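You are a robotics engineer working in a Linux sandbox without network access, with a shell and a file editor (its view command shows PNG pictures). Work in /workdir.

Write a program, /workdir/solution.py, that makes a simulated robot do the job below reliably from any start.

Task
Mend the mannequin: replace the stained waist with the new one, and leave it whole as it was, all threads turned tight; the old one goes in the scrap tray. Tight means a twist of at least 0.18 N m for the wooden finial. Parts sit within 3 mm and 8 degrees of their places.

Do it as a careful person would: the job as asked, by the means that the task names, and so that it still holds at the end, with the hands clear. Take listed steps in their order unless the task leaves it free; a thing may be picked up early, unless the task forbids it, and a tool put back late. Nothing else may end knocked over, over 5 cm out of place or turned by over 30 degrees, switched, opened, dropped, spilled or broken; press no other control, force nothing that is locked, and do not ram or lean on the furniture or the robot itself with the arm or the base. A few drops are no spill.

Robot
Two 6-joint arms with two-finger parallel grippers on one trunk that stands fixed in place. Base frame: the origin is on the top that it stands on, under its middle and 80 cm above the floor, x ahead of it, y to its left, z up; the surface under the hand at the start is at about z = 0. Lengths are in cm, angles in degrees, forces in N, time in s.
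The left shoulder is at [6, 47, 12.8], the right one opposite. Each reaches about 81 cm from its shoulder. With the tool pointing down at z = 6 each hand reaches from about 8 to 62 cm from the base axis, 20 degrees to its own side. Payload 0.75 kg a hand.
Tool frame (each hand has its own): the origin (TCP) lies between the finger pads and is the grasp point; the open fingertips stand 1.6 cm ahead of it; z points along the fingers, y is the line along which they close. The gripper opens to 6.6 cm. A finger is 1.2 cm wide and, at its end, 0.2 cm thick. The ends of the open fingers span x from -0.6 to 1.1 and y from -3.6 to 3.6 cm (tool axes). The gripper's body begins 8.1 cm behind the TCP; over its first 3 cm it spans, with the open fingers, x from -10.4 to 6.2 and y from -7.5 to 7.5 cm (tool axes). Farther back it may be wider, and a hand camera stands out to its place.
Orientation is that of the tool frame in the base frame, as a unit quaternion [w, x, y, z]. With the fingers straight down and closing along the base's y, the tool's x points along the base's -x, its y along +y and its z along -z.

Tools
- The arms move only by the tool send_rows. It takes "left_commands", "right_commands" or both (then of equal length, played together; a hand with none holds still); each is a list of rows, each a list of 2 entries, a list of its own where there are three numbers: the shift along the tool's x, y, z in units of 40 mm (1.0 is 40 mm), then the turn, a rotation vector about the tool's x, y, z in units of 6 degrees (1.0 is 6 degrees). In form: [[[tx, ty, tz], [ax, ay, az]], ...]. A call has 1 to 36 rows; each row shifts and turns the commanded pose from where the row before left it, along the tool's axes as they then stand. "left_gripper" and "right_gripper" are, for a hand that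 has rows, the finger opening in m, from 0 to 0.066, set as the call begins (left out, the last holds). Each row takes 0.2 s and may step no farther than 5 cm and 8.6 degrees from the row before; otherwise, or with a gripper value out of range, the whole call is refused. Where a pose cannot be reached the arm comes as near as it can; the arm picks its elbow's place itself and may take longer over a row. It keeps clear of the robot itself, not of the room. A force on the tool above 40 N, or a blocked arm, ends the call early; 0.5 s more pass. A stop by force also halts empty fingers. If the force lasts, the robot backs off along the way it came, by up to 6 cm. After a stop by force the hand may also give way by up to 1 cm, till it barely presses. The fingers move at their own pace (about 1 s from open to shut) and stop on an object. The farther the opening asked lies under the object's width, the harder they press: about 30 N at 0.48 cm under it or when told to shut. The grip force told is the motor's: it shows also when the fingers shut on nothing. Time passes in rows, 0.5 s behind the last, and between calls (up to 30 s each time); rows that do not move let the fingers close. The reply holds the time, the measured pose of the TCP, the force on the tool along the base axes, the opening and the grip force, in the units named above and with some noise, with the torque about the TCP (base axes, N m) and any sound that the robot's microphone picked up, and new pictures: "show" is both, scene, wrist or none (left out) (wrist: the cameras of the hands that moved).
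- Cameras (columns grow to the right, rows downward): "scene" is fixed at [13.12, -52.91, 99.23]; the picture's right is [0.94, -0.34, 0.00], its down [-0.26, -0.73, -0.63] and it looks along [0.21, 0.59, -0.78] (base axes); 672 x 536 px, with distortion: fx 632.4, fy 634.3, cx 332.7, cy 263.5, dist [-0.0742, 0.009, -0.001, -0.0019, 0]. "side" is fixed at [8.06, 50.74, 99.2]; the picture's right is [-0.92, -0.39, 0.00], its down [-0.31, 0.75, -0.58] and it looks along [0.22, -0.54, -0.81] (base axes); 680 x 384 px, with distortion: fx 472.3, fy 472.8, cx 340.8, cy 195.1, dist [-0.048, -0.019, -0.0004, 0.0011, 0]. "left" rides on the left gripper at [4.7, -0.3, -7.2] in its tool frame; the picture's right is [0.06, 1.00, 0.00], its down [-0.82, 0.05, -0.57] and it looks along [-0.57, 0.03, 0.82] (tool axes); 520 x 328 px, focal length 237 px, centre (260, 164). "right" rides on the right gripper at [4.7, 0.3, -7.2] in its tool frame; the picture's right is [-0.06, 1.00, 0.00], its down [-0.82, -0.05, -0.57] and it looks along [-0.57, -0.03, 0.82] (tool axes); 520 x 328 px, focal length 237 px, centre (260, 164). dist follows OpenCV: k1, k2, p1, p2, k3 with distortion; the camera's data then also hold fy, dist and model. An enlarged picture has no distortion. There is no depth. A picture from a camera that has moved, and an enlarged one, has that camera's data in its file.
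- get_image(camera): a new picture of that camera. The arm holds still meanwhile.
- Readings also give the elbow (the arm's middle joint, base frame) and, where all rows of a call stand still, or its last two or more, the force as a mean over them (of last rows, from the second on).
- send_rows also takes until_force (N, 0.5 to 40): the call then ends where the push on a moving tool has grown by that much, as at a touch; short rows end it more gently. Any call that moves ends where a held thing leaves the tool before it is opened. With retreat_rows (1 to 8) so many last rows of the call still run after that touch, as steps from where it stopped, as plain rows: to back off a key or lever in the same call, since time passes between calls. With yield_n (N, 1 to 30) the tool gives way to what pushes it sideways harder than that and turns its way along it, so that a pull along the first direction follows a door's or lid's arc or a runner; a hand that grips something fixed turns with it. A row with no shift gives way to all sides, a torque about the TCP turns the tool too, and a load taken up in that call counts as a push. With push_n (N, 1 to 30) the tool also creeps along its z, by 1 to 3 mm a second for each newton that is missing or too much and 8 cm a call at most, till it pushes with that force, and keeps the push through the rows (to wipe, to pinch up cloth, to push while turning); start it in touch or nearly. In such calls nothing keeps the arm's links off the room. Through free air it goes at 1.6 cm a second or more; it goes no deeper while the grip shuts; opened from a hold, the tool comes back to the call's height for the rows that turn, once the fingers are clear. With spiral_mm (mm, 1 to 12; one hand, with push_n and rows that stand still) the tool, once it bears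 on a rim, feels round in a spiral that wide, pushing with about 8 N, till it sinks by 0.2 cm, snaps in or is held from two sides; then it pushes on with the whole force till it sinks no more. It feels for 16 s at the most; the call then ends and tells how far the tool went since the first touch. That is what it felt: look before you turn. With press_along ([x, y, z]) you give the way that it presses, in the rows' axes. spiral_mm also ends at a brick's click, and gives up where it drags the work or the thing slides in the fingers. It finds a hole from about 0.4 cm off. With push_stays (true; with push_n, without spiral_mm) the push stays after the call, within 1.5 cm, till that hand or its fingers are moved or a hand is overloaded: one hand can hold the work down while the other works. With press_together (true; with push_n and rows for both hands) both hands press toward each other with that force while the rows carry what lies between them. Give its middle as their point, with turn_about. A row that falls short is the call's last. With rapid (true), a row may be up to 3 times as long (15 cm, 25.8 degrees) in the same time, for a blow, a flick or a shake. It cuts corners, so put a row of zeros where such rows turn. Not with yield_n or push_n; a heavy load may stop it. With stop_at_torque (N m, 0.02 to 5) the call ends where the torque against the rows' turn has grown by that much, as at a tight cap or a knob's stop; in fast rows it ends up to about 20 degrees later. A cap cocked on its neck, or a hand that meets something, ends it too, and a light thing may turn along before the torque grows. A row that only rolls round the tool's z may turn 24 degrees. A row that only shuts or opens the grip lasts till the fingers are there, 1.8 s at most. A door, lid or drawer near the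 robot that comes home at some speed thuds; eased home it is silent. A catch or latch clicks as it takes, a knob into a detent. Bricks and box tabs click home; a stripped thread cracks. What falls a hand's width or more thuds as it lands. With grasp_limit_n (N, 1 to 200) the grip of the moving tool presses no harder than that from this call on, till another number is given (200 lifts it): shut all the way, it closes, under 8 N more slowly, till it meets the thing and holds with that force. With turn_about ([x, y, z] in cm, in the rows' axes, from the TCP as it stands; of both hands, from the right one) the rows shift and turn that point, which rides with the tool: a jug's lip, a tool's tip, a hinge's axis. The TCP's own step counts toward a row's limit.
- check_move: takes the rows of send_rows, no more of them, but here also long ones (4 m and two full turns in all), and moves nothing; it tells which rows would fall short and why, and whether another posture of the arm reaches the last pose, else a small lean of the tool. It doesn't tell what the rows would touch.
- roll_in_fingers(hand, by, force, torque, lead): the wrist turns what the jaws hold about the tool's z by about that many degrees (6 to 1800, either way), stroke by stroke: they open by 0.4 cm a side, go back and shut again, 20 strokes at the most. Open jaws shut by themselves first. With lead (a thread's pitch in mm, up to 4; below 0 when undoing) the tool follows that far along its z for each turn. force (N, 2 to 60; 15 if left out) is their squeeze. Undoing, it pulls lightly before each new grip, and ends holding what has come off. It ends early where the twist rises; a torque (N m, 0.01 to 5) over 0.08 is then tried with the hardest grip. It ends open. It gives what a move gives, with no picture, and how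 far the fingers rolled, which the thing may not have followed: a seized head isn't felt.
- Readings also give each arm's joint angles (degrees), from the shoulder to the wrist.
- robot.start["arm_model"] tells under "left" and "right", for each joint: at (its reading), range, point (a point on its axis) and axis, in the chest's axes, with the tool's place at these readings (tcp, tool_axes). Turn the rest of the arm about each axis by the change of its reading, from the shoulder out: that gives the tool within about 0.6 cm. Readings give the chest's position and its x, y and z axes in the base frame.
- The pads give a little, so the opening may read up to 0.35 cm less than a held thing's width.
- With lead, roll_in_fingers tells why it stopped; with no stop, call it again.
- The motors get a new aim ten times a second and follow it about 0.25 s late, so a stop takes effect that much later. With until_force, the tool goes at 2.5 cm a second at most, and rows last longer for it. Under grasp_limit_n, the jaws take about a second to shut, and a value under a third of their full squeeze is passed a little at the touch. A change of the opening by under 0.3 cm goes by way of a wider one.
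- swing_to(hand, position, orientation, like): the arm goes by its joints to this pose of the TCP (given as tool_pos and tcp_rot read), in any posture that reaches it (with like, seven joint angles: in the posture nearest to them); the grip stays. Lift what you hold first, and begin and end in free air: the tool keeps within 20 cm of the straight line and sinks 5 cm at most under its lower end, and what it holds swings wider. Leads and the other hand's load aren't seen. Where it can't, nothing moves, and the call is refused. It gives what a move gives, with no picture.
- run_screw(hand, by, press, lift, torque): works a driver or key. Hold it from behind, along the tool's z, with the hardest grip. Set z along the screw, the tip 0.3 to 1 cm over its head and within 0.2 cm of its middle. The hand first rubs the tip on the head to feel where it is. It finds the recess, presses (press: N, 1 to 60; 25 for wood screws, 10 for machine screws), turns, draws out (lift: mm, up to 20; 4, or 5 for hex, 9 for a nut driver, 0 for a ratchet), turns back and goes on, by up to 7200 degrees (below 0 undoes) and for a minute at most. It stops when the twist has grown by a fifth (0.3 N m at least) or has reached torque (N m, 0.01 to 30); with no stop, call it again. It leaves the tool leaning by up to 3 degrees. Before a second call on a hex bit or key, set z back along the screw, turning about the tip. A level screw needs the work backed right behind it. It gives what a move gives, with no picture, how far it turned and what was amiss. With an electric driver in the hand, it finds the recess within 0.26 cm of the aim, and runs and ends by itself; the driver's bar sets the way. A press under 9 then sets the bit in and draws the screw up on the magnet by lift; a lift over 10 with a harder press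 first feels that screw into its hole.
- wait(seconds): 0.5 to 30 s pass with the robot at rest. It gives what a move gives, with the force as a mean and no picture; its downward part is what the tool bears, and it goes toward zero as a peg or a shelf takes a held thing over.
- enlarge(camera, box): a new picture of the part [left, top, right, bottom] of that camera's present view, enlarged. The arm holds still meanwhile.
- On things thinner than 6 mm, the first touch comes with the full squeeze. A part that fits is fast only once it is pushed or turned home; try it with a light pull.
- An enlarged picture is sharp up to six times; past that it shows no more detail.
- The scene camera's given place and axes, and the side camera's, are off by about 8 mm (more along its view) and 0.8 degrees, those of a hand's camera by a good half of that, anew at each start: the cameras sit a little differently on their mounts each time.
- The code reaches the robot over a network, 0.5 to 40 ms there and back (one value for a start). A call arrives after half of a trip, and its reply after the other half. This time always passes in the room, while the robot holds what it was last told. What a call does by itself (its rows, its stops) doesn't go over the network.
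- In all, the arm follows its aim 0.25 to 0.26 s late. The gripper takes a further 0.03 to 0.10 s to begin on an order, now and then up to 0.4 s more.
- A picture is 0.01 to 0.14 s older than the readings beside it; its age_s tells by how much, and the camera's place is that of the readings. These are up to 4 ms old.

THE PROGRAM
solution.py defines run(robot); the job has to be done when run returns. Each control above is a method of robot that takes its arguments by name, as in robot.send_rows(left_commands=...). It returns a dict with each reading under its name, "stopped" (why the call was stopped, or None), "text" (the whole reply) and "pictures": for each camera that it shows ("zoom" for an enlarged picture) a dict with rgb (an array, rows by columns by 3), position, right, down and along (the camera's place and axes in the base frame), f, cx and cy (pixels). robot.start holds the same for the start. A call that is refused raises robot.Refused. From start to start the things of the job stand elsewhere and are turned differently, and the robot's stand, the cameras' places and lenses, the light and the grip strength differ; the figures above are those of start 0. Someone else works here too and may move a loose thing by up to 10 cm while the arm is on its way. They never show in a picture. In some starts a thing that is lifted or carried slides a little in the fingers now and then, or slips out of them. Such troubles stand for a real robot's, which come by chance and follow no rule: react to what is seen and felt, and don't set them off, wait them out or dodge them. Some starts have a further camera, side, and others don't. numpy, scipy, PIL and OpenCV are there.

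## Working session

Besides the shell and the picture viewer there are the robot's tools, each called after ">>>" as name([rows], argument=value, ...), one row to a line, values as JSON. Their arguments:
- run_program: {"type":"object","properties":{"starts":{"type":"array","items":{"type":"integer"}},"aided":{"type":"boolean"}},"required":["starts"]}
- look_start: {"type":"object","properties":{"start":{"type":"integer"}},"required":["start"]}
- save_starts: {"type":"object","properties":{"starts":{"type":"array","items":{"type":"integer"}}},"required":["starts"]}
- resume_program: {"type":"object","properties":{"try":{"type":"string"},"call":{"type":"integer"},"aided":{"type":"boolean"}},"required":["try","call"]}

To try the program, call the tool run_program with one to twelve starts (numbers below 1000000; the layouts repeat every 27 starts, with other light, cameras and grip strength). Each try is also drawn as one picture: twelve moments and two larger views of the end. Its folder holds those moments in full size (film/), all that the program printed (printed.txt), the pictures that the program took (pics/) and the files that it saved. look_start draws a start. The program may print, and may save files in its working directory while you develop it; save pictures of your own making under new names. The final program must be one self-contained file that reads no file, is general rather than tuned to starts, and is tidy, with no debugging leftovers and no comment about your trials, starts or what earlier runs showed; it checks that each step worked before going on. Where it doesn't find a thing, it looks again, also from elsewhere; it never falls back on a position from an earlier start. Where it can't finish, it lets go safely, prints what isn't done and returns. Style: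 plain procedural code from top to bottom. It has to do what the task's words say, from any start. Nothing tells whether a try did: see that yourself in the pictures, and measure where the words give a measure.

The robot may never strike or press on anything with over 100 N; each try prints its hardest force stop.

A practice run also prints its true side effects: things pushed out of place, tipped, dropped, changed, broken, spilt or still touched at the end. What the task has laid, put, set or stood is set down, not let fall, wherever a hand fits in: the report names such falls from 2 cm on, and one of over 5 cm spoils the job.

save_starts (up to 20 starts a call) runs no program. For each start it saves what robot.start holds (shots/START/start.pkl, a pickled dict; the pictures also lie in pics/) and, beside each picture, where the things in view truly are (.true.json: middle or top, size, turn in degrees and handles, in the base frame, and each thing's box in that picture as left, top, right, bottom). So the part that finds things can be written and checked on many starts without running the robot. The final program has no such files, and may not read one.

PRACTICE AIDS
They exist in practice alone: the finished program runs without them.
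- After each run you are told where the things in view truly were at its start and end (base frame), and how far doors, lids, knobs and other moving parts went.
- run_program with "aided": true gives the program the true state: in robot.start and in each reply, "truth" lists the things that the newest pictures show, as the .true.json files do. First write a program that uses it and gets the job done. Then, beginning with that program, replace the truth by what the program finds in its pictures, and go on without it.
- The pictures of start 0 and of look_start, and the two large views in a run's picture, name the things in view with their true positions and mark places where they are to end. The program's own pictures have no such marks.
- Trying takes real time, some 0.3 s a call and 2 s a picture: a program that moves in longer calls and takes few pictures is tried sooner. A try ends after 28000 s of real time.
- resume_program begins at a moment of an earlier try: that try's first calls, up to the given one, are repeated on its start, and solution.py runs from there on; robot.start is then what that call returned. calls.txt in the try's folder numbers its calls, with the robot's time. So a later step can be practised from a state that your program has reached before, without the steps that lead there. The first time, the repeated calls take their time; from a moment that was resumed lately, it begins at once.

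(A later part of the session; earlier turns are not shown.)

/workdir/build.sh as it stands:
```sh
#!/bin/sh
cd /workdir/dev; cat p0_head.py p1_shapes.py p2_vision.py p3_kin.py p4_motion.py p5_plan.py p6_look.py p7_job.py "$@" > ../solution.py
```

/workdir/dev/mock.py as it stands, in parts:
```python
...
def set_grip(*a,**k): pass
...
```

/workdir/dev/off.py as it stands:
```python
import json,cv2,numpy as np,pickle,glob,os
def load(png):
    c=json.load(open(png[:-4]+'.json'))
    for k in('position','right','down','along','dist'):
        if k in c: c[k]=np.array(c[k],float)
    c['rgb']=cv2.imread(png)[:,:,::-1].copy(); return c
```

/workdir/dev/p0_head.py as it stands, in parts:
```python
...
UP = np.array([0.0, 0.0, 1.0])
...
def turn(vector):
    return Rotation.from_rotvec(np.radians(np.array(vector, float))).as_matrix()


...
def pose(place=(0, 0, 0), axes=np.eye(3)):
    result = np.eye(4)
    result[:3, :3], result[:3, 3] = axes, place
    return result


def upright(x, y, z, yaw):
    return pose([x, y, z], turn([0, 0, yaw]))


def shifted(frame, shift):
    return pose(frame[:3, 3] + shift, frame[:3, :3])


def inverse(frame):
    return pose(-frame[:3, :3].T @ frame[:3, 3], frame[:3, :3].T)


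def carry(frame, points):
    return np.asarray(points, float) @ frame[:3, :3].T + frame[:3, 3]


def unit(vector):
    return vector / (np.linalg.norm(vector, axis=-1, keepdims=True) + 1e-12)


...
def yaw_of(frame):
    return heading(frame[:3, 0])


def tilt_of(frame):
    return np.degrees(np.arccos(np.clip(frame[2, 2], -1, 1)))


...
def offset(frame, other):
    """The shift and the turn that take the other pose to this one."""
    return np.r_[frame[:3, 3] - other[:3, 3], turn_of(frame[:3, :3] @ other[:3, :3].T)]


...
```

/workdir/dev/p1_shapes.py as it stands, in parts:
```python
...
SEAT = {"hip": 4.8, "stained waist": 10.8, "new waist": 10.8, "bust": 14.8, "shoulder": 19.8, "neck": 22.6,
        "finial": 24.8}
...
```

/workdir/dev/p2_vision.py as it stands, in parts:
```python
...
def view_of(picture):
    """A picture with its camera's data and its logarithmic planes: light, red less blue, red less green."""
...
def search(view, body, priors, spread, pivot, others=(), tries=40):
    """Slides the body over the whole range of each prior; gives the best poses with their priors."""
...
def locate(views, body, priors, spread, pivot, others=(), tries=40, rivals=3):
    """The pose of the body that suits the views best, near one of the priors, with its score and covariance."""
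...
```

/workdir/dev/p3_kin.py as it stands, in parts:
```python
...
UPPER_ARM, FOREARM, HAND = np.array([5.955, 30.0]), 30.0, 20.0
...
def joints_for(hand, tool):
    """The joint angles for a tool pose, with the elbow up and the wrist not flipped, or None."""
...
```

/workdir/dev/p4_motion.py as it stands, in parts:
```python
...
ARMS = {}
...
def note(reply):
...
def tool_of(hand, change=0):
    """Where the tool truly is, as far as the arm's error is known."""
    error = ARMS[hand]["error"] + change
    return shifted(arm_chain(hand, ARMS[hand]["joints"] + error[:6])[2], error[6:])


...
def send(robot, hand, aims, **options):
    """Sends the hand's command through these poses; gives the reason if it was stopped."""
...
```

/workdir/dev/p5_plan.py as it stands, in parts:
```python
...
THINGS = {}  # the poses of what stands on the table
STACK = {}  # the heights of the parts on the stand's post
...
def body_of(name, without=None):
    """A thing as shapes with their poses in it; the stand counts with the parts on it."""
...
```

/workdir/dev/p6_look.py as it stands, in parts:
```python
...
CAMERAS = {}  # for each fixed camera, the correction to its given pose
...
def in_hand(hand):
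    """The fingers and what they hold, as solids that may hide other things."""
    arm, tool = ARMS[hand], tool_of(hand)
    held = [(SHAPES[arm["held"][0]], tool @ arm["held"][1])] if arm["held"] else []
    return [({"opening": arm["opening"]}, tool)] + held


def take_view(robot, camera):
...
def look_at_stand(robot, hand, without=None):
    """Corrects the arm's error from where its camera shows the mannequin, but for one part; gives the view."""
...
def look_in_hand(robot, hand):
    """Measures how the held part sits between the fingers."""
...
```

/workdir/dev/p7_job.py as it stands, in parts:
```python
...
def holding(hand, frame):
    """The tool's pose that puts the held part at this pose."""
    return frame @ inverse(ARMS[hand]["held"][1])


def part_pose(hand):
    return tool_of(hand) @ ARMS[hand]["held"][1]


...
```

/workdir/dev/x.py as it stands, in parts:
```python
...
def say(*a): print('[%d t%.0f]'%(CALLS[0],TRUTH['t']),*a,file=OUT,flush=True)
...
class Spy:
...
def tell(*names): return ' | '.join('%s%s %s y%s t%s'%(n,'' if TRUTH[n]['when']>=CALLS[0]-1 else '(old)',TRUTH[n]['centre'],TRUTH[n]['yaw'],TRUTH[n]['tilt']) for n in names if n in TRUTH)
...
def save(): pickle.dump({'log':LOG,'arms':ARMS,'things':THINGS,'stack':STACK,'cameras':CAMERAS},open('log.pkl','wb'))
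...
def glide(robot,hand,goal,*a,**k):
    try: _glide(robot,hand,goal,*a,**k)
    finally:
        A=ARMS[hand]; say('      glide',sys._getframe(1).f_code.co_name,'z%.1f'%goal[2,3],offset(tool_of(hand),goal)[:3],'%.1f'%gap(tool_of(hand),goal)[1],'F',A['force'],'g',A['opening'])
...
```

```bash
cd /workdir; cat dev/p7_job.py dev/x.py dev/e9.py dev/e10.py dev/mock.py dev/vis.py
```

```text
# ---------------------------------------------------------------- taking and setting parts

GRIP_FORCE = 20


def approach(robot, hand, name, grip):
    """Brings the open fingers round a part, looking at it on the way."""
    make_room_for(robot, hand)
    travel(robot, hand, backed(frame_of(name) @ grip, HOVER))
    look_at(robot, hand, name)
    if not usable([(hand, 45, grip)], frame_of(name), obstacles(name)):
        raise Setback("the " + name + " has to be taken from another side")
    for distance in (HOVER - 1, 3.5):
        glide(robot, hand, backed(frame_of(name) @ grip, distance))
    look_at(robot, hand, name, 0.3)
    settle(robot, hand, frame_of(name) @ grip, 1)


def grasp(robot, hand, name, force):
    rings = SHAPES[name]["rings"]
    set_grip(robot, hand, 0, force)
    if not -0.7 < ARMS[hand]["opening"] - 2 * np.interp(GRIP_HEIGHT[name], rings[:, 0], rings[:, 2]) < 0.6:
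        raise Setback("the fingers did not close on the " + name)


def holding(hand, frame):
    """The tool's pose that puts the held part at this pose."""
    return frame @ inverse(ARMS[hand]["held"][1])


def part_pose(hand):
    return tool_of(hand) @ ARMS[hand]["held"][1]


def pick(robot, hand, name, grip):
    approach(robot, hand, name, grip)
    frame = frame_of(name)
    grasp(robot, hand, name, GRIP_FORCE)
    place = inverse(tool_of(hand)) @ frame
    place[1, 3] -= carry(place @ grip, PAD)[1]
    ARMS[hand]["held"] = name, place
    THINGS.pop(name, None)
    STACK.pop(name, None)
    for higher in [shifted(frame, UP)] + between(shifted(frame, UP), raised(frame), 4):
        glide(robot, hand, holding(hand, higher), 0.8)
    look_in_hand(robot, hand)


def lower(robot, hand, goal, heights, limit=5):
    """Lowers the held part through these heights above the goal till it bears on something; gives its height."""
    pushes = []
    for height in heights:
        glide(robot, hand, holding(hand, shifted(goal, height * UP)), 0.8)
        push, now = ARMS[hand]["force"][2], part_pose(hand)[2, 3] - goal[2, 3]
        if pushes and (push > np.median(pushes) + limit or now > height + 0.6):
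            break
        pushes.append(push)
    return now


def release(robot, hand):
    """Lets go of the held part where it stands and draws the hand back."""
    name, frame = ARMS[hand]["held"][0], part_pose(hand)
    if over_post(frame):
        STACK[name] = frame[2, 3] - THINGS["stand"][2, 3]
    else:
        THINGS[name] = levelled(frame, middle_of(name))
    ARMS[hand]["held"] = None
    tool = tool_of(hand)
    set_grip(robot, hand, FULLY_OPEN)
    for distance in (2.5, HOVER):
        glide(robot, hand, backed(tool, distance))


def put_down(robot, hand, goal):
    name = ARMS[hand]["held"][0]
    travel(robot, hand, holding(hand, raised(goal)))
    look_in_hand(robot, hand)
    lower(robot, hand, goal, [5, 2.5, 1.2, 0.7, 0.3, -0.1, -0.5, -0.9, -1.3])
    release(robot, hand)
    look_at(robot, hand, name)


def sight_post(robot, hand, goal):
    """Looks at the post past the held part, from the one side and from the other."""
    above = holding(hand, raised(goal))
    along, across = unit(above[:3, 2] * [1, 1, 0]), above[:3, 1]
    for side in (1, -1):
        tools = [shifted(above, side * aside * across - back * along - UP) for back, aside in ((7, 8.5), (3, 7))]
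        travel(robot, hand, best_pose([hand], tools)[1])
        look_at_stand(robot, hand)


def put_on_post(robot, hand, goal):
    """Threads the held part over the stud and guides it down to its seat."""
    name, entry = ARMS[hand]["held"][0], POST_TOP - goal[2, 3]
    sight_post(robot, hand, goal)
    travel(robot, hand, holding(hand, raised(goal)))
    across = tool_of(hand)[:3, 1]
    for aside in (0, 0, 0.2, -0.2, 0, 0.4, -0.4):
        look_in_hand(robot, hand)
        if name == "finial":
            glide(robot, hand, holding(hand, shifted(goal, (entry + 2) * UP)))
            look_at_stand(robot, hand)
        heights = entry + np.array([1.3, 0.7, 0.3, 0, -0.25, -0.5])
        if lower(robot, hand, shifted(goal, aside * across), heights, 4) < entry - 0.3:
            break
        glide(robot, hand, holding(hand, raised(goal)))
    else:
        raise Setback("the " + name + " does not go onto the post")
    heights = [height for height in np.r_[entry - np.arange(0.9, 2.5, 0.5), np.arange(entry - 3.5, 0.9, -1.5)] if height > 0.7]
    height = lower(robot, hand, goal, heights + [0.4, 0.1, -0.2, -0.5][2 * (name == "finial"):], 9)
    release(robot, hand)
    if abs(measure_height(robot, hand, name) + SEAT[name] - goal[2, 3]) > 0.3:
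        raise Setback("the " + name + " is not down on its seat")
    STACK[name] = goal[2, 3]


def seats(name):
    if name == "finial":
        return [THINGS["stand"] @ upright(0, 0, SEAT[name] + THREAD_LENGTH, yaw) for yaw in range(0, 360, 15)]
    return [THINGS["stand"] @ upright(0, 0, SEAT[name], 0)]


def tray_places():
    return [THINGS["tray"] @ upright(0, 0, 0.4, yaw) for yaw in range(0, 360, 30)]


# ---------------------------------------------------------------- the finial's thread

THREAD_LENGTH, THREAD_PITCH = 0.6, 0.1
TURNING_OPEN = 4.6


def finial_grip(bearing):
    return tool_pose(frame_of("finial")[:3, 3] + GRIP_HEIGHT["finial"] * UP, bearing, 20)


def turning_range():
    """The hand that can swing round the finial best, with the least and the greatest bearing of its strokes."""
    choices, blocks = [], obstacles("finial")
    for hand in SIDE:
        radial = heading(THINGS["stand"][:3, 3] - shoulder_of(hand))
        for half in range(20, 66, 5):
            tools = [finial_grip(radial + share * half) for share in (-1, -0.5, 0, 0.5, 1)]
            rating = ease(hand, tools + [backed(tools[2], HOVER)], blocks)
            choices.append((min(rating, 8) * half + rating, hand, radial - half, radial + half))
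    return max(choices)[1:]


def sweep(robot, hand, start, end, **options):
    """Swings the hand round the finial's axis."""
    bearings = np.linspace(start, end, int(np.ceil(abs(end - start) / 7)) + 1)[1:]
    return follow(robot, hand, [posture_for(hand, finial_grip(bearing)) for bearing in bearings], **options)


def take_hold(robot, hand, bearing, force):
    """Swings the open fingers round the finial to this bearing and shuts them."""
    now = bearing + wrap(heading(tool_of(hand)[:3, 2]) - bearing)
    if abs(now - bearing) > 5:
        expect_free(sweep(robot, hand, now, bearing))
    if gap(tool_of(hand), finial_grip(bearing))[0] > 0.15:
        glide(robot, hand, finial_grip(bearing))
    grasp(robot, hand, "finial", force)


def comes_off(robot, hand, bearing):
    """Tries with a light pull whether the finial has left its thread."""
    take_hold(robot, hand, bearing, 4)
    start, height = tool_of(hand), STACK["finial"]
    glide(robot, hand, shifted(start, 0.5 * UP), 0.3)
    STACK["finial"] += 0.3
    free = measure_height(robot, hand, "finial") > height - SEAT["finial"] + 0.2
    glide(robot, hand, start, 0.3)
    STACK["finial"] = height
    set_grip(robot, hand, TURNING_OPEN)
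    return free


def unscrew(robot):
    hand, low, high = turning_range()
    middle = (low + high) / 2
    approach(robot, hand, "finial", inverse(frame_of("finial")) @ finial_grip(middle))
    rise, force = 0, 200
    for _ in range(14):
        for _ in range(4):
            take_hold(robot, hand, low, force)
            expect_free(sweep(robot, hand, low, high, learn=False))
            set_grip(robot, hand, TURNING_OPEN)
            force = 10
        before, rise = rise, measure_height(robot, hand, "finial")
        if rise > THREAD_LENGTH - 0.08 and comes_off(robot, hand, middle):
            set_grip(robot, hand, FULLY_OPEN)
            glide(robot, hand, backed(tool_of(hand), HOVER))
            return
        if rise < min(before + 0.03, THREAD_LENGTH / 2):
            force = 200
    raise Setback("the finial does not come off")


# ---------------------------------------------------------------- the job

def survey(robot):
    THINGS.clear()
    STACK.clear()
    STACK.update({name: height for name, height in SEAT.items() if name != "new waist"})
    CAMERAS.clear()
    CAMERAS.update({camera: np.eye(4) for camera in ("scene", "side") if camera in robot.start["pictures"]})
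    set_up_arms(robot)
    for hand in SIDE:
        set_grip(robot, hand, FULLY_OPEN)
        calibrate(robot, hand)
    find(robot, "stand")
    register_cameras(robot)
    for hand in SIDE:
        acquaint(robot, hand)
    find(robot, "tray")
    find(robot, "new waist")



import pickle,time,sys,traceback
np.set_printoptions(precision=2, suppress=True, linewidth=200)
TRUTH={'t':0}; LOG=[]; CALLS=[0]; OUT=open('log.txt','w'); PICS=[0]
def say(*a): print('[%d t%.0f]'%(CALLS[0],TRUTH['t']),*a,file=OUT,flush=True)
NAMES={'mannequin stand':'stand','hip section':'hip','stained waist':'stained waist','waist':'new waist','bust section':'bust','shoulder section':'shoulder','neck section':'neck','wooden finial':'finial','scrap tray':'tray','spare part board':'board'}
def absorb(r):
    if 't' in r: TRUTH['t']=r['t']
    t=r.get('truth')
    if isinstance(t,dict): t=t['things']
    for e in t or []:
        if 'centre' in e and e['name'] in NAMES: TRUTH[NAMES[e['name']]]=dict(e,when=CALLS[0])
    if r.get('stopped') or 'out of reach' in r.get('text',''): say('   STOPPED',r.get('stopped'),[l for l in r['text'].split('\n') if 'sound' in l or 'reach' in l or 'hear' in l])
    else:
        for l in r.get('text','').split('\n'):
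            if any(w in l for w in('sound','thud','click','crack','heard')): say('   >>',l)
    return r
class Spy:
    def __init__(s,r): s.r=r; s.start=r.start; s.Refused=r.Refused; absorb(r.start)
    def __getattr__(s,n):
        def f(**k): CALLS[0]+=1; return absorb(getattr(s.r,n)(**k))
        return f
def tell(*names): return ' | '.join('%s%s %s y%s t%s'%(n,'' if TRUTH[n]['when']>=CALLS[0]-1 else '(old)',TRUTH[n]['centre'],TRUTH[n]['yaw'],TRUTH[n]['tilt']) for n in names if n in TRUTH)
def keep(view,tag,**kw): LOG.append(dict(tag=tag,call=CALLS[0],view={k:(v if k!='rgb' else (v-20).astype(np.uint8)) for k,v in view.items() if k!='planes'},**kw))
def save(): pickle.dump({'log':LOG,'arms':ARMS,'things':THINGS,'stack':STACK,'cameras':CAMERAS},open('log.pkl','wb'))
_locate=locate
def locate(views,body,priors,spread,pivot,others=(),**k):
    t=time.process_time(); r=_locate(views,body,priors,spread,pivot,others,**k); f=sys._getframe(1); tag=f.f_code.co_name; L=f.f_locals
    pr=min(priors,key=lambda p:gap(p,r[0])[1]); pv=np.array(pivot,float); name=L.get('name','stand'); who=L.get('hand',L.get('camera'))
    say('   #%d'%len(LOG),tag,who,name,'%.2f'%r[1],carry(r[0],pv)-carry(pr,pv),offset(r[0],pr)[3:].round(1),'%.1fs'%(time.process_time()-t),tell(name) if tag!='look_at_stand' else tell('stand'))
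    keep(views[0],tag,body=body,prior=pr,priors=priors,seen=r[0],score=r[1],others=others,spread=spread,pivot=pv,name=name,who=who,truth=dict(TRUTH),joints=ARMS[who]['joints'] if who in ARMS else None)
    return r
_glide=glide
def glide(robot,hand,goal,*a,**k):
    try: _glide(robot,hand,goal,*a,**k)
    finally:
        A=ARMS[hand]; say('      glide',sys._getframe(1).f_code.co_name,'z%.1f'%goal[2,3],offset(tool_of(hand),goal)[:3],'%.1f'%gap(tool_of(hand),goal)[1],'F',A['force'],'g',A['opening'])
def _traced(name,show=lambda a,r:r):
    f=globals()[name]
    def g(*a,**k):
        r=f(*a,**k); say(name,*[x for x in a if isinstance(x,str)],'->',show(a,r)); return r
    globals()[name]=g
_traced('find',lambda a,r:(THINGS[a[1]][:3,3],round(yaw_of(THINGS[a[1]])),tell(a[1])))
_traced('plan_leg',lambda a,r:(r[0][:2],r[1][:3,3],round(yaw_of(r[1]))))
_traced('grasp',lambda a,r:ARMS[a[1]]['opening'])
_traced('acquaint',lambda a,r:ARMS[a[1]]['error'])
_traced('faced_by_tape',lambda a,r:None if r is None else round(yaw_of(r)))
for _n in('measure_height','comes_off','turning_range','lower'): _traced(_n)
def move(robot,name,goals):
    for leg in range(3):
        (hand,lean,grip),goal=plan_leg(name,goals,bare_table(robot))
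        pick(robot,hand,name,grip)
        if name=='finial' and not goals and 'side' in CAMERAS:
            try:
                c=take_view(robot,'scene')['frame'][:3,3]; P=np.array([28,14*SIDE[hand],36.]); b=heading(c-P)
                _,T=best_pose([hand],[tool_pose(P,b+d,l) for l in(125,115,105) for d in(0,30,-30,60,-60,90,-90)]); T0=tool_of(hand); travel(robot,hand,T)
                for cam in CAMERAS: keep(enlarged(robot,cam,take_view(robot,cam),part_pose(hand)[:3,3],3),'under')
                travel(robot,hand,T0)
            except Setback as e: say('skip',e)
        (put_on_post if over_post(goal) else put_down)(robot,hand,goal)
        if not goals or any(goal is g for g in goals): break
def screw_test(robot):
    hand,low,high=turning_range(); arm=ARMS[hand]; save()
    approach(robot,hand,'finial',inverse(frame_of('finial'))@finial_grip((low+high)/2))
    for k in range(32):
        take_hold(robot,hand,high,10); T0=arm['torque'][2]
        STACK['finial']-=.1; r=sweep(robot,hand,high,low,learn=False,stop_at_torque=.12); STACK['finial']+=.1-.03
        take_view(robot,hand); say('stroke',k,r,round(high-heading(tool_of(hand)[:3,2])),'Tz',T0,arm['torque'][2],arm['force'],tell('finial','stand'))
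        if r and STACK['finial']<SEAT['finial']+.1: break
        set_grip(robot,hand,TURNING_OPEN)
        if k%2: measure_height(robot,hand,'finial')
    else: return
    set_grip(robot,hand,TURNING_OPEN); b=(low+high)/2+25; take_hold(robot,hand,b,200)
    for k in range(12):
        sweep(robot,hand,b,b-3,learn=False); b-=3; take_view(robot,hand); say('tighten',k,round(wrap(heading(tool_of(hand)[:3,2])-b),1),arm['torque'],arm['force'],tell('finial','stand'))
    set_grip(robot,hand,FULLY_OPEN); glide(robot,hand,backed(tool_of(hand),HOVER))
def run(robot):
    robot=Spy(robot)
    try:
        survey(robot); unscrew(robot)
        for name in('finial','neck','shoulder','bust'): move(robot,name,[])
        move(robot,'stained waist',tray_places())
        for name in('new waist','bust','shoulder','neck','finial'): move(robot,name,seats(name))
        screw_test(robot); make_room_for(robot,None)
    except Exception: say(traceback.format_exc()); print(traceback.format_exc()[-200:])
    save()
def tau6(hand): return round(float(ARMS[hand]['torque']@ARMS[hand]['read'][:3,2]),3)
def curve(robot,hand,b,step,n,tag):
    arm=ARMS[hand]
    for k in range(n):
        sweep(robot,hand,b,b+step,learn=False); b+=step; t=tau6(hand); take_view(robot,hand)
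        say('CURVE',tag,'%.0f'%b,'%.1f'%wrap(heading(tool_of(hand)[:3,2])-b),'t6',t,tau6(hand),'Tz',arm['torque'][2],'fin',TRUTH['finial']['yaw'],'st',TRUTH['stand']['yaw'],TRUTH['stand']['centre'][:2],'g',arm['opening'])
    return b
def run(robot):
    robot=Spy(robot)
    try:
        survey(robot); hand,low,high=turning_range(); arm=ARMS[hand]; mid=(low+high)/2
        approach(robot,hand,'finial',inverse(frame_of('finial'))@finial_grip(mid))
        take_hold(robot,hand,mid,200); say('GRIP',robot.wait(seconds=0.5)['text'])
        b=curve(robot,hand,mid,4,12,'undo'); b=curve(robot,hand,b,-4,24,'do'); b=curve(robot,hand,b,4,22,'undo2')
        set_grip(robot,hand,TURNING_OPEN); take_hold(robot,hand,mid,10); set_grip(robot,hand,FULLY_OPEN); glide(robot,hand,backed(tool_of(hand),HOVER))
        unscrew(robot); goal=frame_of('finial'); STACK['finial']=SEAT['finial']+.6; goal=frame_of('finial')
        pick(robot,hand,'finial',inverse(goal)@finial_grip(mid)); entry=POST_TOP-goal[2,3]
        along=turn([0,0,mid])[:,0]; across=np.cross(UP,along)
        for k,(a,c,sp,pn) in enumerate([(0,0,4,6),(.2,0,4,6),(0,.2,4,6),(-.2,0,4,3),(0,-.2,4,3),(.25,.25,7,6),(-.25,-.25,7,3)]):
            look_in_hand(robot,hand); glide(robot,hand,holding(hand,shifted(goal,(entry+2)*UP))); look_at_stand(robot,hand)
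            g=shifted(goal,a*along+c*across); h=lower(robot,hand,g,entry+np.array([1.3,.7,.3,0,-.1]),40); take_view(robot,hand); say('BEFORE',k,a,c,sp,pn,'h %.2f'%h,tell('finial','stand'))
            p0=part_pose(hand); r0=arm['read']
            r=note(robot.send_rows(**{hand+'_commands':[[[0,0,0],[0,0,0]]]*2},push_n=pn,spiral_mm=sp,press_along=(arm['read'][:3,:3].T@-UP).tolist()))
            say('TEXT',r['text'] if k==0 else [l for l in r['text'].split('\n') if ':' not in l[:24]]); take_view(robot,hand)
            d=offset(part_pose(hand),goal); say('AFTER',np.array([d[:3]@along,d[:3]@across,d[2]]),d[3:],arm['force'],tell('finial','stand'))
            r1=arm['read']; note(robot.wait(seconds=1)); say('waited',offset(arm['read'],r1))
            arm['aim']=shifted(arm['aim'],r1[:3,3]-r0[:3,3])
            here=part_pose(hand)
            for z in(1,2.5): glide(robot,hand,holding(hand,shifted(here,z*UP)),.8)
            say('sag',arm['sag'])
    except Exception: say(traceback.format_exc()); print(traceback.format_exc()[-200:])
    save()
# kinematic dry run of the planner over the layouts
import sys; sys.path.insert(0,'/workdir/dev')
__file__='/workdir/dev/vis.py'; exec(open(__file__).read())
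import time
exec(compile(open('/workdir/dev/p7_job.py').read(),'p7','exec'))
N=[0]
def follow(robot,hand,path,learn=True,**kw):
    if any(j is None for j in path): return 'out of reach'
    if min(map(leeway,path))<-6: print('   LIMIT',hand,min(path,key=leeway))
    ARMS[hand]['joints']=path[-1]; N[0]+=len(path)+6
def set_grip(*a,**k): pass
def grasp(*a): pass
def look_at(*a): pass
def look_in_hand(*a): pass
def look_at_stand(*a): pass
def lower(robot,hand,goal,heights): glide(robot,hand,holding(hand,goal))
def one(i,seed=0):
    s,T=shot(i); g=np.random.default_rng(i+100*seed); THINGS.clear(); STACK.clear(); STACK.update({n:z for n,z in SEAT.items() if n!='new waist'})
    for h in SIDE: ARMS[h]={'joints':joints_for(h,pose(s[h+'_tool_pos'],q2R(s[h+'_tcp_rot']))),'error':np.r_[g.normal(size=6)*[1,1,1,2,1.5,2],0,0,0],'held':None}
    for h in SIDE: travel(None,h,tool_pose([24,38*SIDE[h],33],-25*SIDE[h],0))
    make_room_for(None,None)
    for n,tn in(('stand','mannequin stand'),('tray','scrap tray'),('new waist','waist')):
        c=T[tn]['centre']; THINGS[n]=upright(c[0],c[1],c[2]-2 if n=='new waist' else 0,T[tn]['yaw'])
    b=T.get('spare part board',{'centre':[36,-15]})['centre']
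    def bare_map():
        bare=~((abs(TABLE[:,0]-b[0])<6.5)&(abs(TABLE[:,1]-b[1])<7.5))&(distances(TABLE+.5*UP,obstacles())>1)&(TABLE[:,1]>-33)
        v=view_of(s['pictures']['scene'])
        if seed: bare&=~hidden(TABLE,v['frame'][:3,3],solids())&in_picture(v,project(v,TABLE))
        return cv2.distanceTransform(np.pad(bare.reshape(TABLE_GRID),1).astype(np.uint8),cv2.DIST_L2,5)[1:-1,1:-1].ravel()
    def shove(name):
        for _ in range(100):
            a=g.uniform(0,6.3); F=shifted(THINGS[name],g.uniform(4,10)*np.array([np.cos(a),np.sin(a),0]))@upright(0,0,0,g.uniform(-30,30))
            if distances(F[None,:3,3]+UP*.5,obstacles(name))[0]>SHAPES[name]['size'][0]+.5 and 14<F[0,3]<52: THINGS[name]=F; return
    for h in SIDE: acquaint(None,h)
    h,lo,hi=turning_range(); o=['turn %s %d'%(h[0],hi-lo)]
    def move(name,goals):
        for leg in range(3):
            t=time.time(); (hand,lean,grip),goal=plan_leg(name,goals,bare_map()); e0=usable([(hand,lean,grip)],frame_of(name),obstacles(name))[0][0]; e1=usable([(hand,lean,grip)],goal,obstacles(name))[0][0]
            o.append('%s:%s%d(%d,%d)'%(name[:3],hand[0],lean,e0,e1)+('' if over_post(goal) else '@%d,%d'%tuple(goal[:2,3]))+('[%.0fs]'%(time.time()-t) if time.time()-t>3 else ''))
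            pick(None,hand,name,grip); put_down(None,hand,goal)
            if not goals or any(goal is x for x in goals): return
    try:
        for n in('finial','neck','shoulder','bust'): move(n,[])
        move('stained waist',tray_places())
        for n in('new waist','bust','shoulder','neck','finial'):
            if seed and g.random()<(.7 if n=='new waist' else .2): shove(n); o.append('*')
            move(n,[THINGS['stand']@upright(0,0,SEAT[n],y) for y in (range(0,360,45) if n=='finial' else [0])])
        make_room_for(None,None)
    except Setback as e: o.append('FAILED '+str(e))
    print(i,N[0],*o,flush=True); N[0]=0
if __name__=='__main__':
    for i in range(int(sys.argv[1]),int(sys.argv[2])): one(i,int(sys.argv[3]) if len(sys.argv)>3 else 0)
import os
_d=os.path.dirname('/workdir/dev/vis.py')
for _f in ('p0_head','p1_shapes','p2_vision','p3_kin','p4_motion','p5_plan','p6_look'): exec(compile(open(f'{_d}/{_f}.py').read(),_f,'exec'))
import sys; sys.path.insert(0,_d); sys.path.insert(0,_d+'/..')
from off import load
from mont import mont
import pickle,json,glob
np.set_printoptions(precision=2, suppress=True, linewidth=170)
def draw(view,body,frame,others=(),im=None,k=1):
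    if im is None: im=cv2.resize((view['rgb'][:,:,::-1]-20).astype(np.uint8),None,fx=k,fy=k,interpolation=cv2.INTER_CUBIC)
    p,d,kd,_=body_lines(view,body,frame,others)
    for u,c in zip(project(view,carry(frame,p)),kd):
        cv2.circle(im,tuple(np.round(((u+.5)*k-.5)*16).astype(int)),14,[(0,255,0),(255,255,0),(255,0,255),(0,0,255)][c],-1,cv2.LINE_AA,4)
    return im
def whole(names=("base","hip","waist","bust","shoulder","neck","finial")): return [(SHAPES[n],pose([0,0,FOOT[n]])) for n in names]
def q2R(q): return Rotation.from_quat([q[1],q[2],q[3],q[0]]).as_matrix()
def shot(i):
    s=pickle.load(open(f'{_d}/../shots/{i}/start.pkl','rb')); T={}
    for c in ['scene','side','left','right']:
        for t in json.load(open(f'{_d}/../shots/{i}/pics/000_{c}.true.json'))['things']:
            if 'centre' in t: T.setdefault(t['name'],t)
    return s,T
def whole(names=("base","hip","stained","bust","shoulder","neck","finial")): return [(SHAPES[n],pose([0,0,FOOT[n]])) for n in names]
def rview(run,name,cam=None):
    """picture of a run, with the white of its camera"""
    v=view_of(load(f'{_d}/../runs/{run}/pics/{name}.png'))
    if cam is None:
        cam=name.split('_')[1]
        if cam=='zoom':
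            cs={c:load(f'{_d}/../runs/{run}/pics/000_{c}.png') for c in('scene','side') if os.path.exists(f'{_d}/../runs/{run}/pics/000_{c}.png')}
            m=[c for c in cs if np.linalg.norm(cs[c]['position']-v['frame'][:3,3])<.1]
            cam=m[0] if m else 'right'
    v['white']=table_white(view_of(load(f'{_d}/../runs/{run}/pics/000_{cam}.png'))); v['cam']=cam
    return v

def thaw(v):
    v=dict(v); rgb=v['rgb'].astype(np.float32)+(20 if v['rgb'].dtype==np.uint8 else 0); v['rgb']=rgb; v['planes']=np.log(rgb)@PLANES; return v
```

```bash
cd /workdir; cat > dev/state.py <<'E'
# usage: python3 dev/state.py RUN  -> dev/st.py with the run's last state embedded
import pickle,sys,base64
d=pickle.load(open(f'/workdir/runs/{sys.argv[1]}/log.pkl','rb')); d.pop('log')
open('/workdir/dev/st.py','w').write("import base64\ndef restore(robot):\n    d=pickle.loads(base64.b64decode(%r))\n    ARMS.update(d['arms']); THINGS.update(d['things']); STACK.update(d['stack']); CAMERAS.update(d['cameras']); note(robot.start)\n"%base64.b64encode(pickle.dumps(d)))
E
tail -25 runs/014_start12/log.txt | cut -c1-220; tail -3 runs/014_start12/calls.txt | cut -c1-200; grep -n "BEFORE\|AFTER" runs/015_start7/log.txt | cut -c1-260
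```

```text
[536 t954]       glide lower z27.5 [-0.04 -0.02  0.5 ] 0.4 F [ 2.8 -8.7  9.1] g 2.81
[536 t954] lower left -> 0.5945048882430193
[537 t956]       glide put_on_post z30.5 [ 0.03  0.11 -0.24] 0.4 F [-5.7 12.4 -9.7] g 2.81
[538 t956]    #103 look_in_hand left finial 0.79 [ 0.01 -0.    0.  ] [0.  0.2 0. ] 0.1s finial [29.6, 0.6, 30.0] y174.0 t1
[539 t957]       glide put_on_post z30.0 [0.03 0.06 0.24] 0.1 F [ 3.  -6.7  3.9] g 2.81
[540 t957]    #104 look_at_stand left stand 0.61 [-0.02 -0.02  0.02] [0.1 0.1 0.2] 0.5s stand [29.7, 0.3, 13.0] y-90.0 t0
[541 t959]       glide lower z29.3 [ 0.09 -0.13 -0.49] 0.1 F [  6.8 -14.    7.3] g 2.81
[542 t961]       glide lower z28.7 [ 0.03 -0.02 -0.15] 0.3 F [  7.5 -16.    8. ] g 2.81
[543 t962]       glide lower z28.3 [ 0.01 -0.02 -0.15] 0.2 F [  6.2 -11.9   3.6] g 2.81
[544 t963]       glide lower z28.0 [0.09 0.01 0.01] 0.4 F [  7.1 -14.9   7.1] g 2.81
[545 t965]       glide lower z27.7 [-0.   -0.03  0.25] 0.5 F [  6.1 -13.6   5.9] g 2.81
[546 t966]       glide lower z27.5 [-0.01 -0.02  0.49] 0.9 F [ 1.7 -4.3  4.4] g 2.81
[546 t966] lower left -> 0.5914350478405517
[547 t968]       glide put_on_post z30.5 [-0.06  0.12 -0.26] 0.7 F [-6.5 12.5 -9. ] g 2.81
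[547 t968] Traceback (most recent call last):
  File "solution.py", line 1453, in run
    for name in('new waist','bust','shoulder','neck','finial'): move(robot,name,seats(name))
                                                                ~~~~^^^^^^^^^^^^^^^^^^^^^^^^
  File "solution.py", line 1430, in move
    (put_on_post if over_post(goal) else put_down)(robot,hand,goal)
    ~~~~~~~~~~~~~~~~~~~~~~~~~~~~~~~~~~~~~~~~~~~~~~^^^^^^^^^^^^^^^^^
  File "solution.py", line 1260, in put_on_post
    raise Setback("the " + name + " does not go onto the post")
<run_path>.Setback: the finial does not go onto the post

545 964.6 s send_rows
546 965.9 s send_rows
547 967.5 s send_rows
188:[289 t455] BEFORE 0 0 0 4 6 h 0.50 finial [32.0, 1.5, 27.6] y-87.0 t0 | stand [32.0, 1.4, 13.0] y-88.0 t0
214:[291 t464] AFTER [ 0.49 -0.01 -0.83] [-1.98 -1.32  0.44] [-0.1  1.5  0.7] finial [32.0, 1.4, 27.1] y-96.0 t0 | stand [32.0, 1.4, 13.0] y-88.0 t0
```

```bash
cd /workdir; cat > dev/e11.py <<'E'
def rub(robot,hand,radius):
    centre=ARMS[hand]['aim']; ang=np.radians(np.arange(0,721,45))
    aims=[centre@pose([0,0,-HAND])@pose(axes=turn([radius*np.cos(a),radius*np.sin(a),0]))@pose([0,0,HAND]) for a in ang]
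    send(robot,hand,aims+[centre])
def run(robot):
    robot=Spy(robot); restore(robot)
    try:
        hand=[h for h in ARMS if ARMS[h]['held']][0]; arm=ARMS[hand]; set_grip(robot,hand,0,200)
        goal=THINGS['stand']@upright(0,0,SEAT['finial']+.6,0); goal=upright(*goal[:3,3],yaw_of(part_pose(hand))); entry=.6
        along=unit(tool_of(hand)[:3,2]*[1,1,0]); across=np.cross(UP,along)
        for k,(a,c) in enumerate([(0,0),(.2,0),(0,.2),(-.2,0),(0,-.2),(.25,.25),(-.25,-.25),(.25,-.25),(-.25,.25),(0,0)]):
            look_in_hand(robot,hand); glide(robot,hand,holding(hand,shifted(goal,(entry+2)*UP))); look_at_stand(robot,hand)
            g=shifted(goal,a*along+c*across)
            for z in (1.3,.7,.3,0): glide(robot,hand,holding(hand,shifted(g,(entry+z)*UP)),.8)
            glide(robot,hand,holding(hand,shifted(g,(entry-.35)*UP)),.8,learn=False)
            def where():
                d=offset(part_pose(hand),goal); return np.array([d[:3]@along,d[:3]@across,d[2]])
            take_view(robot,hand); say('BEFORE',k,a,c,where(),tell('finial','stand'))
            for r in (.5,.8,1.1,1.4,1.7,2):
                if where()[2]<entry-.2: break
                rub(robot,hand,r); take_view(robot,hand); say('RUB',r,where(),arm['force'],tell('finial'))
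            here=part_pose(hand)
            for z in(1,2.5): glide(robot,hand,holding(hand,shifted(here,z*UP)),.8)
    except Exception: say(traceback.format_exc()); print(traceback.format_exc()[-200:])
    save()
E
python3 dev/state.py 014_start12; ./build.sh x.py st.py e11.py
```

```text
(no output)
```

>>> resume_program(try="014_start12", call=547, aided=true)

```text
start 12: the program ran to its end; ended at 1239 s after 185 calls; force stops 0; side effects: df finial is still touched; picture: runs/016_start12/film.png
truly, at the start (base frame, cm): mannequin stand middle [29.7, 0.3, 13.0], turned -90.0 degrees; hip section middle [29.7, 0.3, 7.8], turned -90.0 degrees; waist middle [21.9, -20.7, 2.0], turned -78.0 degrees; bust section middle [29.4, 0.3, 17.3], turned -90.0 degrees; shoulder section middle [29.7, 0.3, 21.2], turned -90.0 degrees; neck section middle [29.7, 0.3, 23.7], turned -90.0 degrees; wooden finial middle [29.7, 0.3, 26.5], turned -90.0 degrees; stained waist middle [29.7, 0.3, 12.8], turned -90.0 degrees; scrap tray top [36.0, 23.0, 0.4], turned -90.0 degrees; yellow tailor chalk middle [37.6, -51.2, 0.4], turned -70.0 degrees; green tape measure middle [25.6, -56.0, 0.2], its own corners [[21.7, -49.7, 0.0], [27.1, -46.8, 0.0], [25.3, -47.3, 0.0], [19.9, -50.3, 0.0]], 97% lying open; curved ruler middle [47.7, 47.6, 0.1], turned -97.0 degrees; pattern weight middle [38.0, -63.0, 2.0], turned -90.0 degrees; scrap tray middle [36.0, 23.0, 1.5], turned -90.0 degrees; pattern weight middle [40.0, -71.5, 2.0], turned -90.0 degrees; spare part board middle [37.2, -18.8, 0.7], turned -88.0 degrees
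truly, at the end (base frame, cm): mannequin stand middle [29.7, 0.4, 13.0], turned -90.0 degrees; hip section middle [29.7, 0.4, 7.8], turned -90.0 degrees; waist middle [29.7, 0.4, 12.8], turned -90.0 degrees; bust section middle [29.5, 0.4, 17.3], turned -92.0 degrees; shoulder section middle [29.7, 0.4, 21.2], turned -91.0 degrees; neck section middle [29.7, 0.3, 23.7], turned -90.0 degrees; wooden finial middle [29.6, 0.5, 29.8], turned 173.0 degrees; stained waist middle [36.2, 22.8, 2.4], turned -2.0 degrees; scrap tray top [36.0, 23.0, 0.4], turned -90.0 degrees; yellow tailor chalk middle [37.6, -51.2, 0.4], turned -70.0 degrees; pattern weight middle [38.0, -63.0, 2.0], turned -90.0 degrees; green tape measure middle [25.6, -56.0, 0.2], its own corners [[21.7, -49.7, 0.0], [27.1, -46.8, 0.0], [25.3, -47.3, 0.0], [19.9, -50.3, 0.0]], 97% lying open; pattern weight middle [40.0, -71.5, 2.0], turned -90.0 degrees; pattern weight middle [51.0, -70.0, 2.0], turned -90.0 degrees; spare part board middle [37.2, -18.8, 0.7], turned -88.0 degrees; scrap tray middle [36.0, 23.0, 1.5], turned -90.0 degrees
```

```bash
cd /workdir; grep "BEFORE\|RUB\|STOP\|look_in" runs/016_start12/log.txt | cut -c1-200
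```

```text
[2 t969]    #0 look_in_hand left finial 0.89 [ 0.04 -0.    0.04] [-0.  -0.5 -0. ] 0.1s finial [29.4, 0.6, 30.0] y174.0 t1
[10 t977] BEFORE 0 0 0 [0.03 0.02 0.55] finial [29.5, 0.5, 27.7] y174.0 t1 | stand [29.7, 0.3, 13.0] y-90.0 t0
[12 t982] RUB 0.5 [0.01 0.05 0.55] [ 1.2 -3.4 -1.2] finial [29.6, 0.5, 27.7] y173.0 t1
[14 t986] RUB 0.8 [-0.02 -0.1   0.57] [ 2.2 -5.5  0.5] finial [29.4, 0.5, 27.7] y173.0 t2
[16 t990] RUB 1.1 [-0.13 -0.01  0.66] [ 0.3 -2.2  0.2] finial [29.4, 0.6, 27.8] y173.0 t3
[18 t994] RUB 1.4 [-0.06  0.    0.57] [ 3.4 -7.3  2.9] finial [29.5, 0.6, 27.7] y173.0 t3
[20 t998] RUB 1.7 [-0.07  0.01  0.83] [ 3.4 -7.8  3.9] finial [29.5, 0.6, 28.0] y173.0 t3
[22 t1002] RUB 2 [-0.3   0.07  0.77] [-4.1  7.1 -5.8] finial [29.4, 0.8, 27.9] y173.0 t3
[25 t1006]    #2 look_in_hand left finial 0.87 [-0. -0. -0.] [-0.2  1.7  0. ] 0.1s finial [29.4, 1.0, 30.4] y173.0 t3
[33 t1014] BEFORE 1 0.2 0 [ 0.21 -0.01  0.25] finial [29.7, 0.3, 27.4] y173.0 t1 | stand [29.7, 0.4, 13.0] y-90.0 t0
[36 t1017]    #4 look_in_hand left finial 0.87 [ 0. -0.  0.] [0.  0.2 0. ] 0.1s finial [29.7, 0.3, 29.8] y173.0 t0
[44 t1026] BEFORE 2 0 0.2 [0.03 0.02 0.33] finial [29.6, 0.5, 27.5] y173.0 t1 | stand [29.7, 0.4, 13.0] y-90.0 t0
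[47 t1029]    #6 look_in_hand left finial 0.86 [0. 0. 0.] [-0.1  0.1  0. ] 0.1s finial [29.6, 0.6, 30.0] y173.0 t1
[55 t1038] BEFORE 3 -0.2 0 [-0.23 -0.06  0.64] finial [29.4, 0.6, 27.7] y173.0 t1 | stand [29.7, 0.4, 13.0] y-90.0 t0
[57 t1042] RUB 0.5 [-0.48 -0.05  0.71] [ 0.5 -2.8  0.9] finial [29.3, 0.8, 27.8] y174.0 t0
[59 t1046] RUB 0.8 [-0.4  -0.13  0.77] [ 1.  -0.6 -2.5] finial [29.3, 0.8, 27.9] y173.0 t1
[61 t1050] RUB 1.1 [-0.34  0.    0.64] [-1.2  1.2 -2.1] finial [29.4, 0.8, 27.7] y173.0 t1
[63 t1054] RUB 1.4 [-0.45 -0.15  0.89] [-2.3  3.3 -3. ] finial [29.2, 0.8, 28.0] y173.0 t1
[65 t1058] RUB 1.7 [-0.32 -0.21  0.97] [ 3.3 -8.6  4.8] finial [29.3, 0.7, 28.1] y173.0 t1
[67 t1062] RUB 2 [-0.52 -0.11  0.86] [-2.4  4.3 -6. ] finial [29.2, 0.9, 28.0] y173.0 t1
[70 t1066]    #8 look_in_hand left finial 0.89 [0. 0. 0.] [ 0.1  0.3 -0. ] 0.1s finial [29.2, 1.0, 30.4] y173.0 t1
[78 t1074] BEFORE 4 0 -0.2 [-0.01 -0.17  0.65] finial [29.5, 0.4, 27.7] y173.0 t0 | stand [29.7, 0.4, 13.0] y-90.0 t0
[80 t1078] RUB 0.5 [-0.15 -0.29  0.66] [-1.   1.6 -2.2] finial [29.3, 0.4, 27.7] y173.0 t1
[82 t1082] RUB 0.8 [-0.19 -0.47  0.71] [-0.3 -2.  -1.1] finial [29.1, 0.4, 27.8] y173.0 t1
[84 t1086] RUB 1.1 [-0.15 -0.4   0.74] [ 3.  -4.9  2.5] finial [29.2, 0.4, 27.8] y173.0 t1
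[86 t1091] RUB 1.4 [-0.19 -0.42  0.79] [ 0.1  0.3 -1.3] finial [29.2, 0.4, 27.9] y173.0 t1
[88 t1095] RUB 1.7 [-0.26 -0.43  0.76] [-0.1  2.9 -2.5] finial [29.1, 0.5, 27.8] y173.0 t0
[90 t1099] RUB 2 [-0.18 -0.51  0.81] [-1.   1.4 -1.4] finial [29.1, 0.4, 27.9] y173.0 t1
[93 t1102]    #10 look_in_hand left finial 0.87 [ 0. -0.  0.] [-0.1 -0.1  0. ] 0.2s finial [29.1, 0.4, 30.5] y173.0 t1
[101 t1111] BEFORE 5 0.25 0.25 [0.18 0.23 0.66] finial [29.9, 0.4, 27.8] y173.0 t0 | stand [29.7, 0.4, 13.0] y-90.0 t0
[103 t1115] RUB 0.5 [0.21 0.21 0.87] [ 0.2  2.6 -1.7] finial [29.9, 0.4, 27.9] y173.0 t1
[105 t1119] RUB 0.8 [0.16 0.05 0.75] [-1.   1.9 -3.6] finial [29.7, 0.3, 27.8] y173.0 t1
[107 t1123] RUB 1.1 [0.1  0.04 0.81] [ 0.5 -0.7 -2.2] finial [29.7, 0.4, 27.9] y173.0 t1
[109 t1127] RUB 1.4 [0.14 0.13 0.75] [  4.6 -10.2   6.8] finial [29.8, 0.4, 27.8] y173.0 t1
[111 t1132] RUB 1.7 [0.06 0.05 0.92] [-0.5  0.1 -0.5] finial [29.7, 0.4, 28.0] y173.0 t1
[113 t1136] RUB 2 [0.08 0.16 0.89] [-2.2  3.1 -4. ] finial [29.8, 0.5, 28.0] y173.0 t1
[116 t1139]    #12 look_in_hand left finial 0.87 [0. 0. 0.] [-0.   0.4  0. ] 0.1s finial [29.8, 0.5, 30.6] y173.0 t1
[124 t1147] BEFORE 6 -0.25 -0.25 [-0.33 -0.21  0.67] finial [29.3, 0.6, 27.7] y173.0 t0 | stand [29.7, 0.4, 13.0] y-90.0 t0
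[126 t1152] RUB 0.5 [-0.37 -0.14  0.8 ] [ 1.4 -1.9  0.2] finial [29.3, 0.7, 27.9] y173.0 t0
[128 t1156] RUB 0.8 [-0.45 -0.29  0.85] [ 0.7 -3.5  0.6] finial [29.2, 0.7, 27.9] y173.0 t0
[130 t1160] RUB 1.1 [-0.56 -0.28  0.77] [-4.6  8.3 -7. ] finial [29.1, 0.8, 27.9] y173.0 t0
[132 t1164] RUB 1.4 [-0.47 -0.28  0.82] [-0.6  0.9 -1.4] finial [29.1, 0.7, 27.9] y173.0 t0
[134 t1168] RUB 1.7 [-0.44 -0.37  0.76] [ 1.4 -3.5  2.1] finial [29.1, 0.6, 27.8] y173.0 t0
[136 t1172] RUB 2 [-0.55 -0.31  0.67] [-3.   5.5 -5.9] finial [29.1, 0.8, 27.8] y173.0 t0
[139 t1175]    #14 look_in_hand left finial 0.87 [ 0. -0.  0.] [ 0.  -0.2  0. ] 0.1s finial [29.0, 0.8, 30.3] y173.0 t0
[147 t1184] BEFORE 7 0.25 -0.25 [ 0.17 -0.24  0.7 ] finial [29.5, 0.2, 27.7] y173.0 t1 | stand [29.7, 0.4, 13.0] y-90.0 t0
[149 t1188] RUB 0.5 [0.12 0.02 0.07] [-3.8  7.4 -1.7] finial [29.7, 0.4, 27.1] y173.0 t0
[152 t1191]    #16 look_in_hand left finial 0.84 [ 0.03 -0.01 -0.02] [ 0.1  1.8 -0. ] 0.1s finial [29.6, 0.5, 29.6] y173.0 t1
[160 t1200] BEFORE 8 -0.25 0.25 [-0.27  0.29  0.71] finial [29.7, 0.8, 27.8] y172.0 t0 | stand [29.7, 0.4, 13.0] y-90.0 t0
[162 t1204] RUB 0.5 [-0.36  0.31  0.72] [  6.  -11.4   7.4] finial [29.7, 0.9, 27.7] y172.0 t0
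[164 t1208] RUB 0.8 [-0.53  0.07  0.8 ] [ 4.1 -9.9  5.7] finial [29.5, 0.9, 27.8] y172.0 t0
[166 t1212] RUB 1.1 [-0.67  0.2   0.88] [-3.8  8.  -7.2] finial [29.5, 1.1, 27.9] y172.0 t0
[168 t1216] RUB 1.4 [-0.53  0.11  1.14] [ 0.9 -0.4  1.2] finial [29.5, 0.9, 28.2] y172.0 t1
[170 t1220] RUB 1.7 [-0.49  0.12  1.17] [-0.3  0.  -0.3] finial [29.5, 0.9, 28.2] y172.0 t1
[172 t1225] RUB 2 [-0.62  0.1   1.24] [-3.6  7.9 -5.9] finial [29.4, 1.0, 28.3] y172.0 t0
[175 t1228]    #18 look_in_hand left finial 0.84 [ 0.   -0.    0.01] [ 0.   0.3 -0. ] 0.2s finial [29.4, 1.1, 30.9] y172.0 t0
[183 t1236] BEFORE 9 0 0 [-0.01  0.01  0.32] finial [29.7, 0.4, 27.3] y172.0 t1 | stand [29.7, 0.4, 13.0] y-90.0 t0
```

```bash
cd /workdir; ls runs/016_start12/pics | head -30; cat mont.py
```

```text
604_left.json
604_left.png
606_left.json
606_left.png
612_left.json
612_left.png
614_left.json
614_left.png
616_left.json
616_left.png
618_left.json
618_left.png
621_left.json
621_left.png
623_left.json
623_left.png
625_left.json
625_left.png
628_left.json
628_left.png
630_left.json
630_left.png
636_left.json
636_left.png
639_left.json
639_left.png
641_left.json
641_left.png
647_left.json
647_left.png
import sys,cv2,numpy as np,os
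def mont(files,out,cols=3,w=None,labels=None):
    ims=[cv2.imread(f) if isinstance(f,str) else f for f in files]
    W=w or max(i.shape[1] for i in ims)
    ims=[cv2.resize(i,(W,int(i.shape[0]*W/i.shape[1])),interpolation=cv2.INTER_AREA if W<i.shape[1] else cv2.INTER_CUBIC) for i in ims]
    H=max(i.shape[0] for i in ims)
    o=[]
    for k,(f,i) in enumerate(zip(files,ims)):
        c=np.zeros((H,W,3),np.uint8); c[:i.shape[0]]=i
        l=labels[k] if labels else (os.path.basename(f) if isinstance(f,str) else '')
        cv2.putText(c,l,(5,16),0,.5,(0,255,255),1); o.append(c)
    while len(o)%cols: o.append(np.zeros((H,W,3),np.uint8))
    cv2.imwrite(out,np.vstack([np.hstack(o[j:j+cols]) for j in range(0,len(o),cols)]))
if __name__=='__main__':
    mont(sys.argv[4:],sys.argv[1],int(sys.argv[2]),int(sys.argv[3]) or None)
```

```bash
cd /workdir; python3 mont.py v/a.png 2 0 runs/016_start12/pics/606_left.png runs/016_start12/pics/612_left.png
```

```text
(no output)
```

View /workdir/v/a.png

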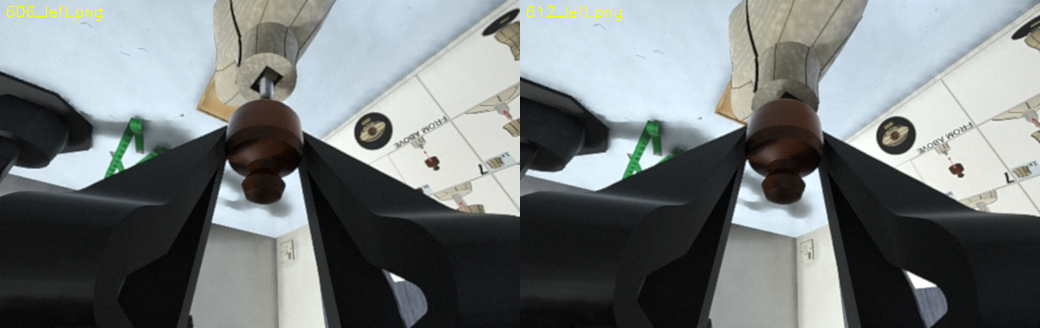

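```bash
cd /workdir; cat > dev/d1.py <<'E'
exec(open('/workdir/dev/vis.py').read())
import re
d=pickle.load(open('/workdir/runs/016_start12/log.pkl','rb')); ARMS.update(d['arms']); THINGS.update(d['things']); STACK.update(d['stack'])
arm=ARMS['left']; stand=THINGS['stand']; hand='left'
files=sorted(glob.glob('/workdir/runs/016_start12/pics/*_left.png'))
calls=[l for l in open('/workdir/runs/016_start12/log.txt') if re.search('BEFORE|RUB|look_in|look_at',l)]
print(len(files),len(calls))
for f,l in zip(files,calls):
    if not('BEFORE' in l or 'RUB 0.5' in l): continue
    v=view_of(load(f)); v['white']=arm['white']
    nominal=pose([4.7,-.3,-7.2],np.array([[.06,1,0],[-.82,.05,-.57],[-.57,.03,.82]]).T); nominal[:3,:3]=Rotation.from_matrix(nominal[:3,:3]).as_matrix()
    arm['joints']=joints_for(hand,v['frame']@inverse(nominal)); tool=tool_of(hand); v['frame']=tool@arm['mount']
    seen,s1,_=locate([v],body_of('stand'),[stand],[.5,.5,.5,1.5,1.5,1.5],carry(inverse(stand),tool[:3,3]),in_hand(hand))
    fin,s2,_=locate([v],body_of('finial'),[part_pose(hand)],[.3,.3,.3,2,2,2],[0,0,1.1],in_hand(hand)[:1])
    rel=inverse(seen)@fin; rel=stand@rel; m=rel[:3,3]-carry(stand,[0,0,26])
    sight=unit(fin[:3,3]-v['frame'][:3,3]); along=unit(tool[:3,2]*[1,1,0]); across=np.cross(UP,along)
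    c=m-sight*m[2]/sight[2]
    t=np.array(eval(re.search(r'finial (\[[^\]]*\])',l).group(1)))-[29.7,.36,27.7]
    print(l.split()[2:4],'%.2f %.2f'%(s1,s2),'meas',np.array([m@along,m@across,m[2]]),'corr',np.array([c@along,c@across]),'true',np.array([t@along,t@across,t[2]]),'tilt %.1f'%tilt_of(rel),sight[2].round(2))
E
python3 dev/d1.py
```

```text
67 67Traceback (most recent call last):
  File "/workdir/dev/d1.py", line 14, in <module>
    fin,s2,_=locate([v],body_of('finial'),[part_pose(hand)],[.3,.3,.3,2,2,2],[0,0,1.1],in_hand(hand)[:1])
                                           ^^^^^^^^^
NameError: name 'part_pose' is not defined. Did you mean: 'best_pose'?
```

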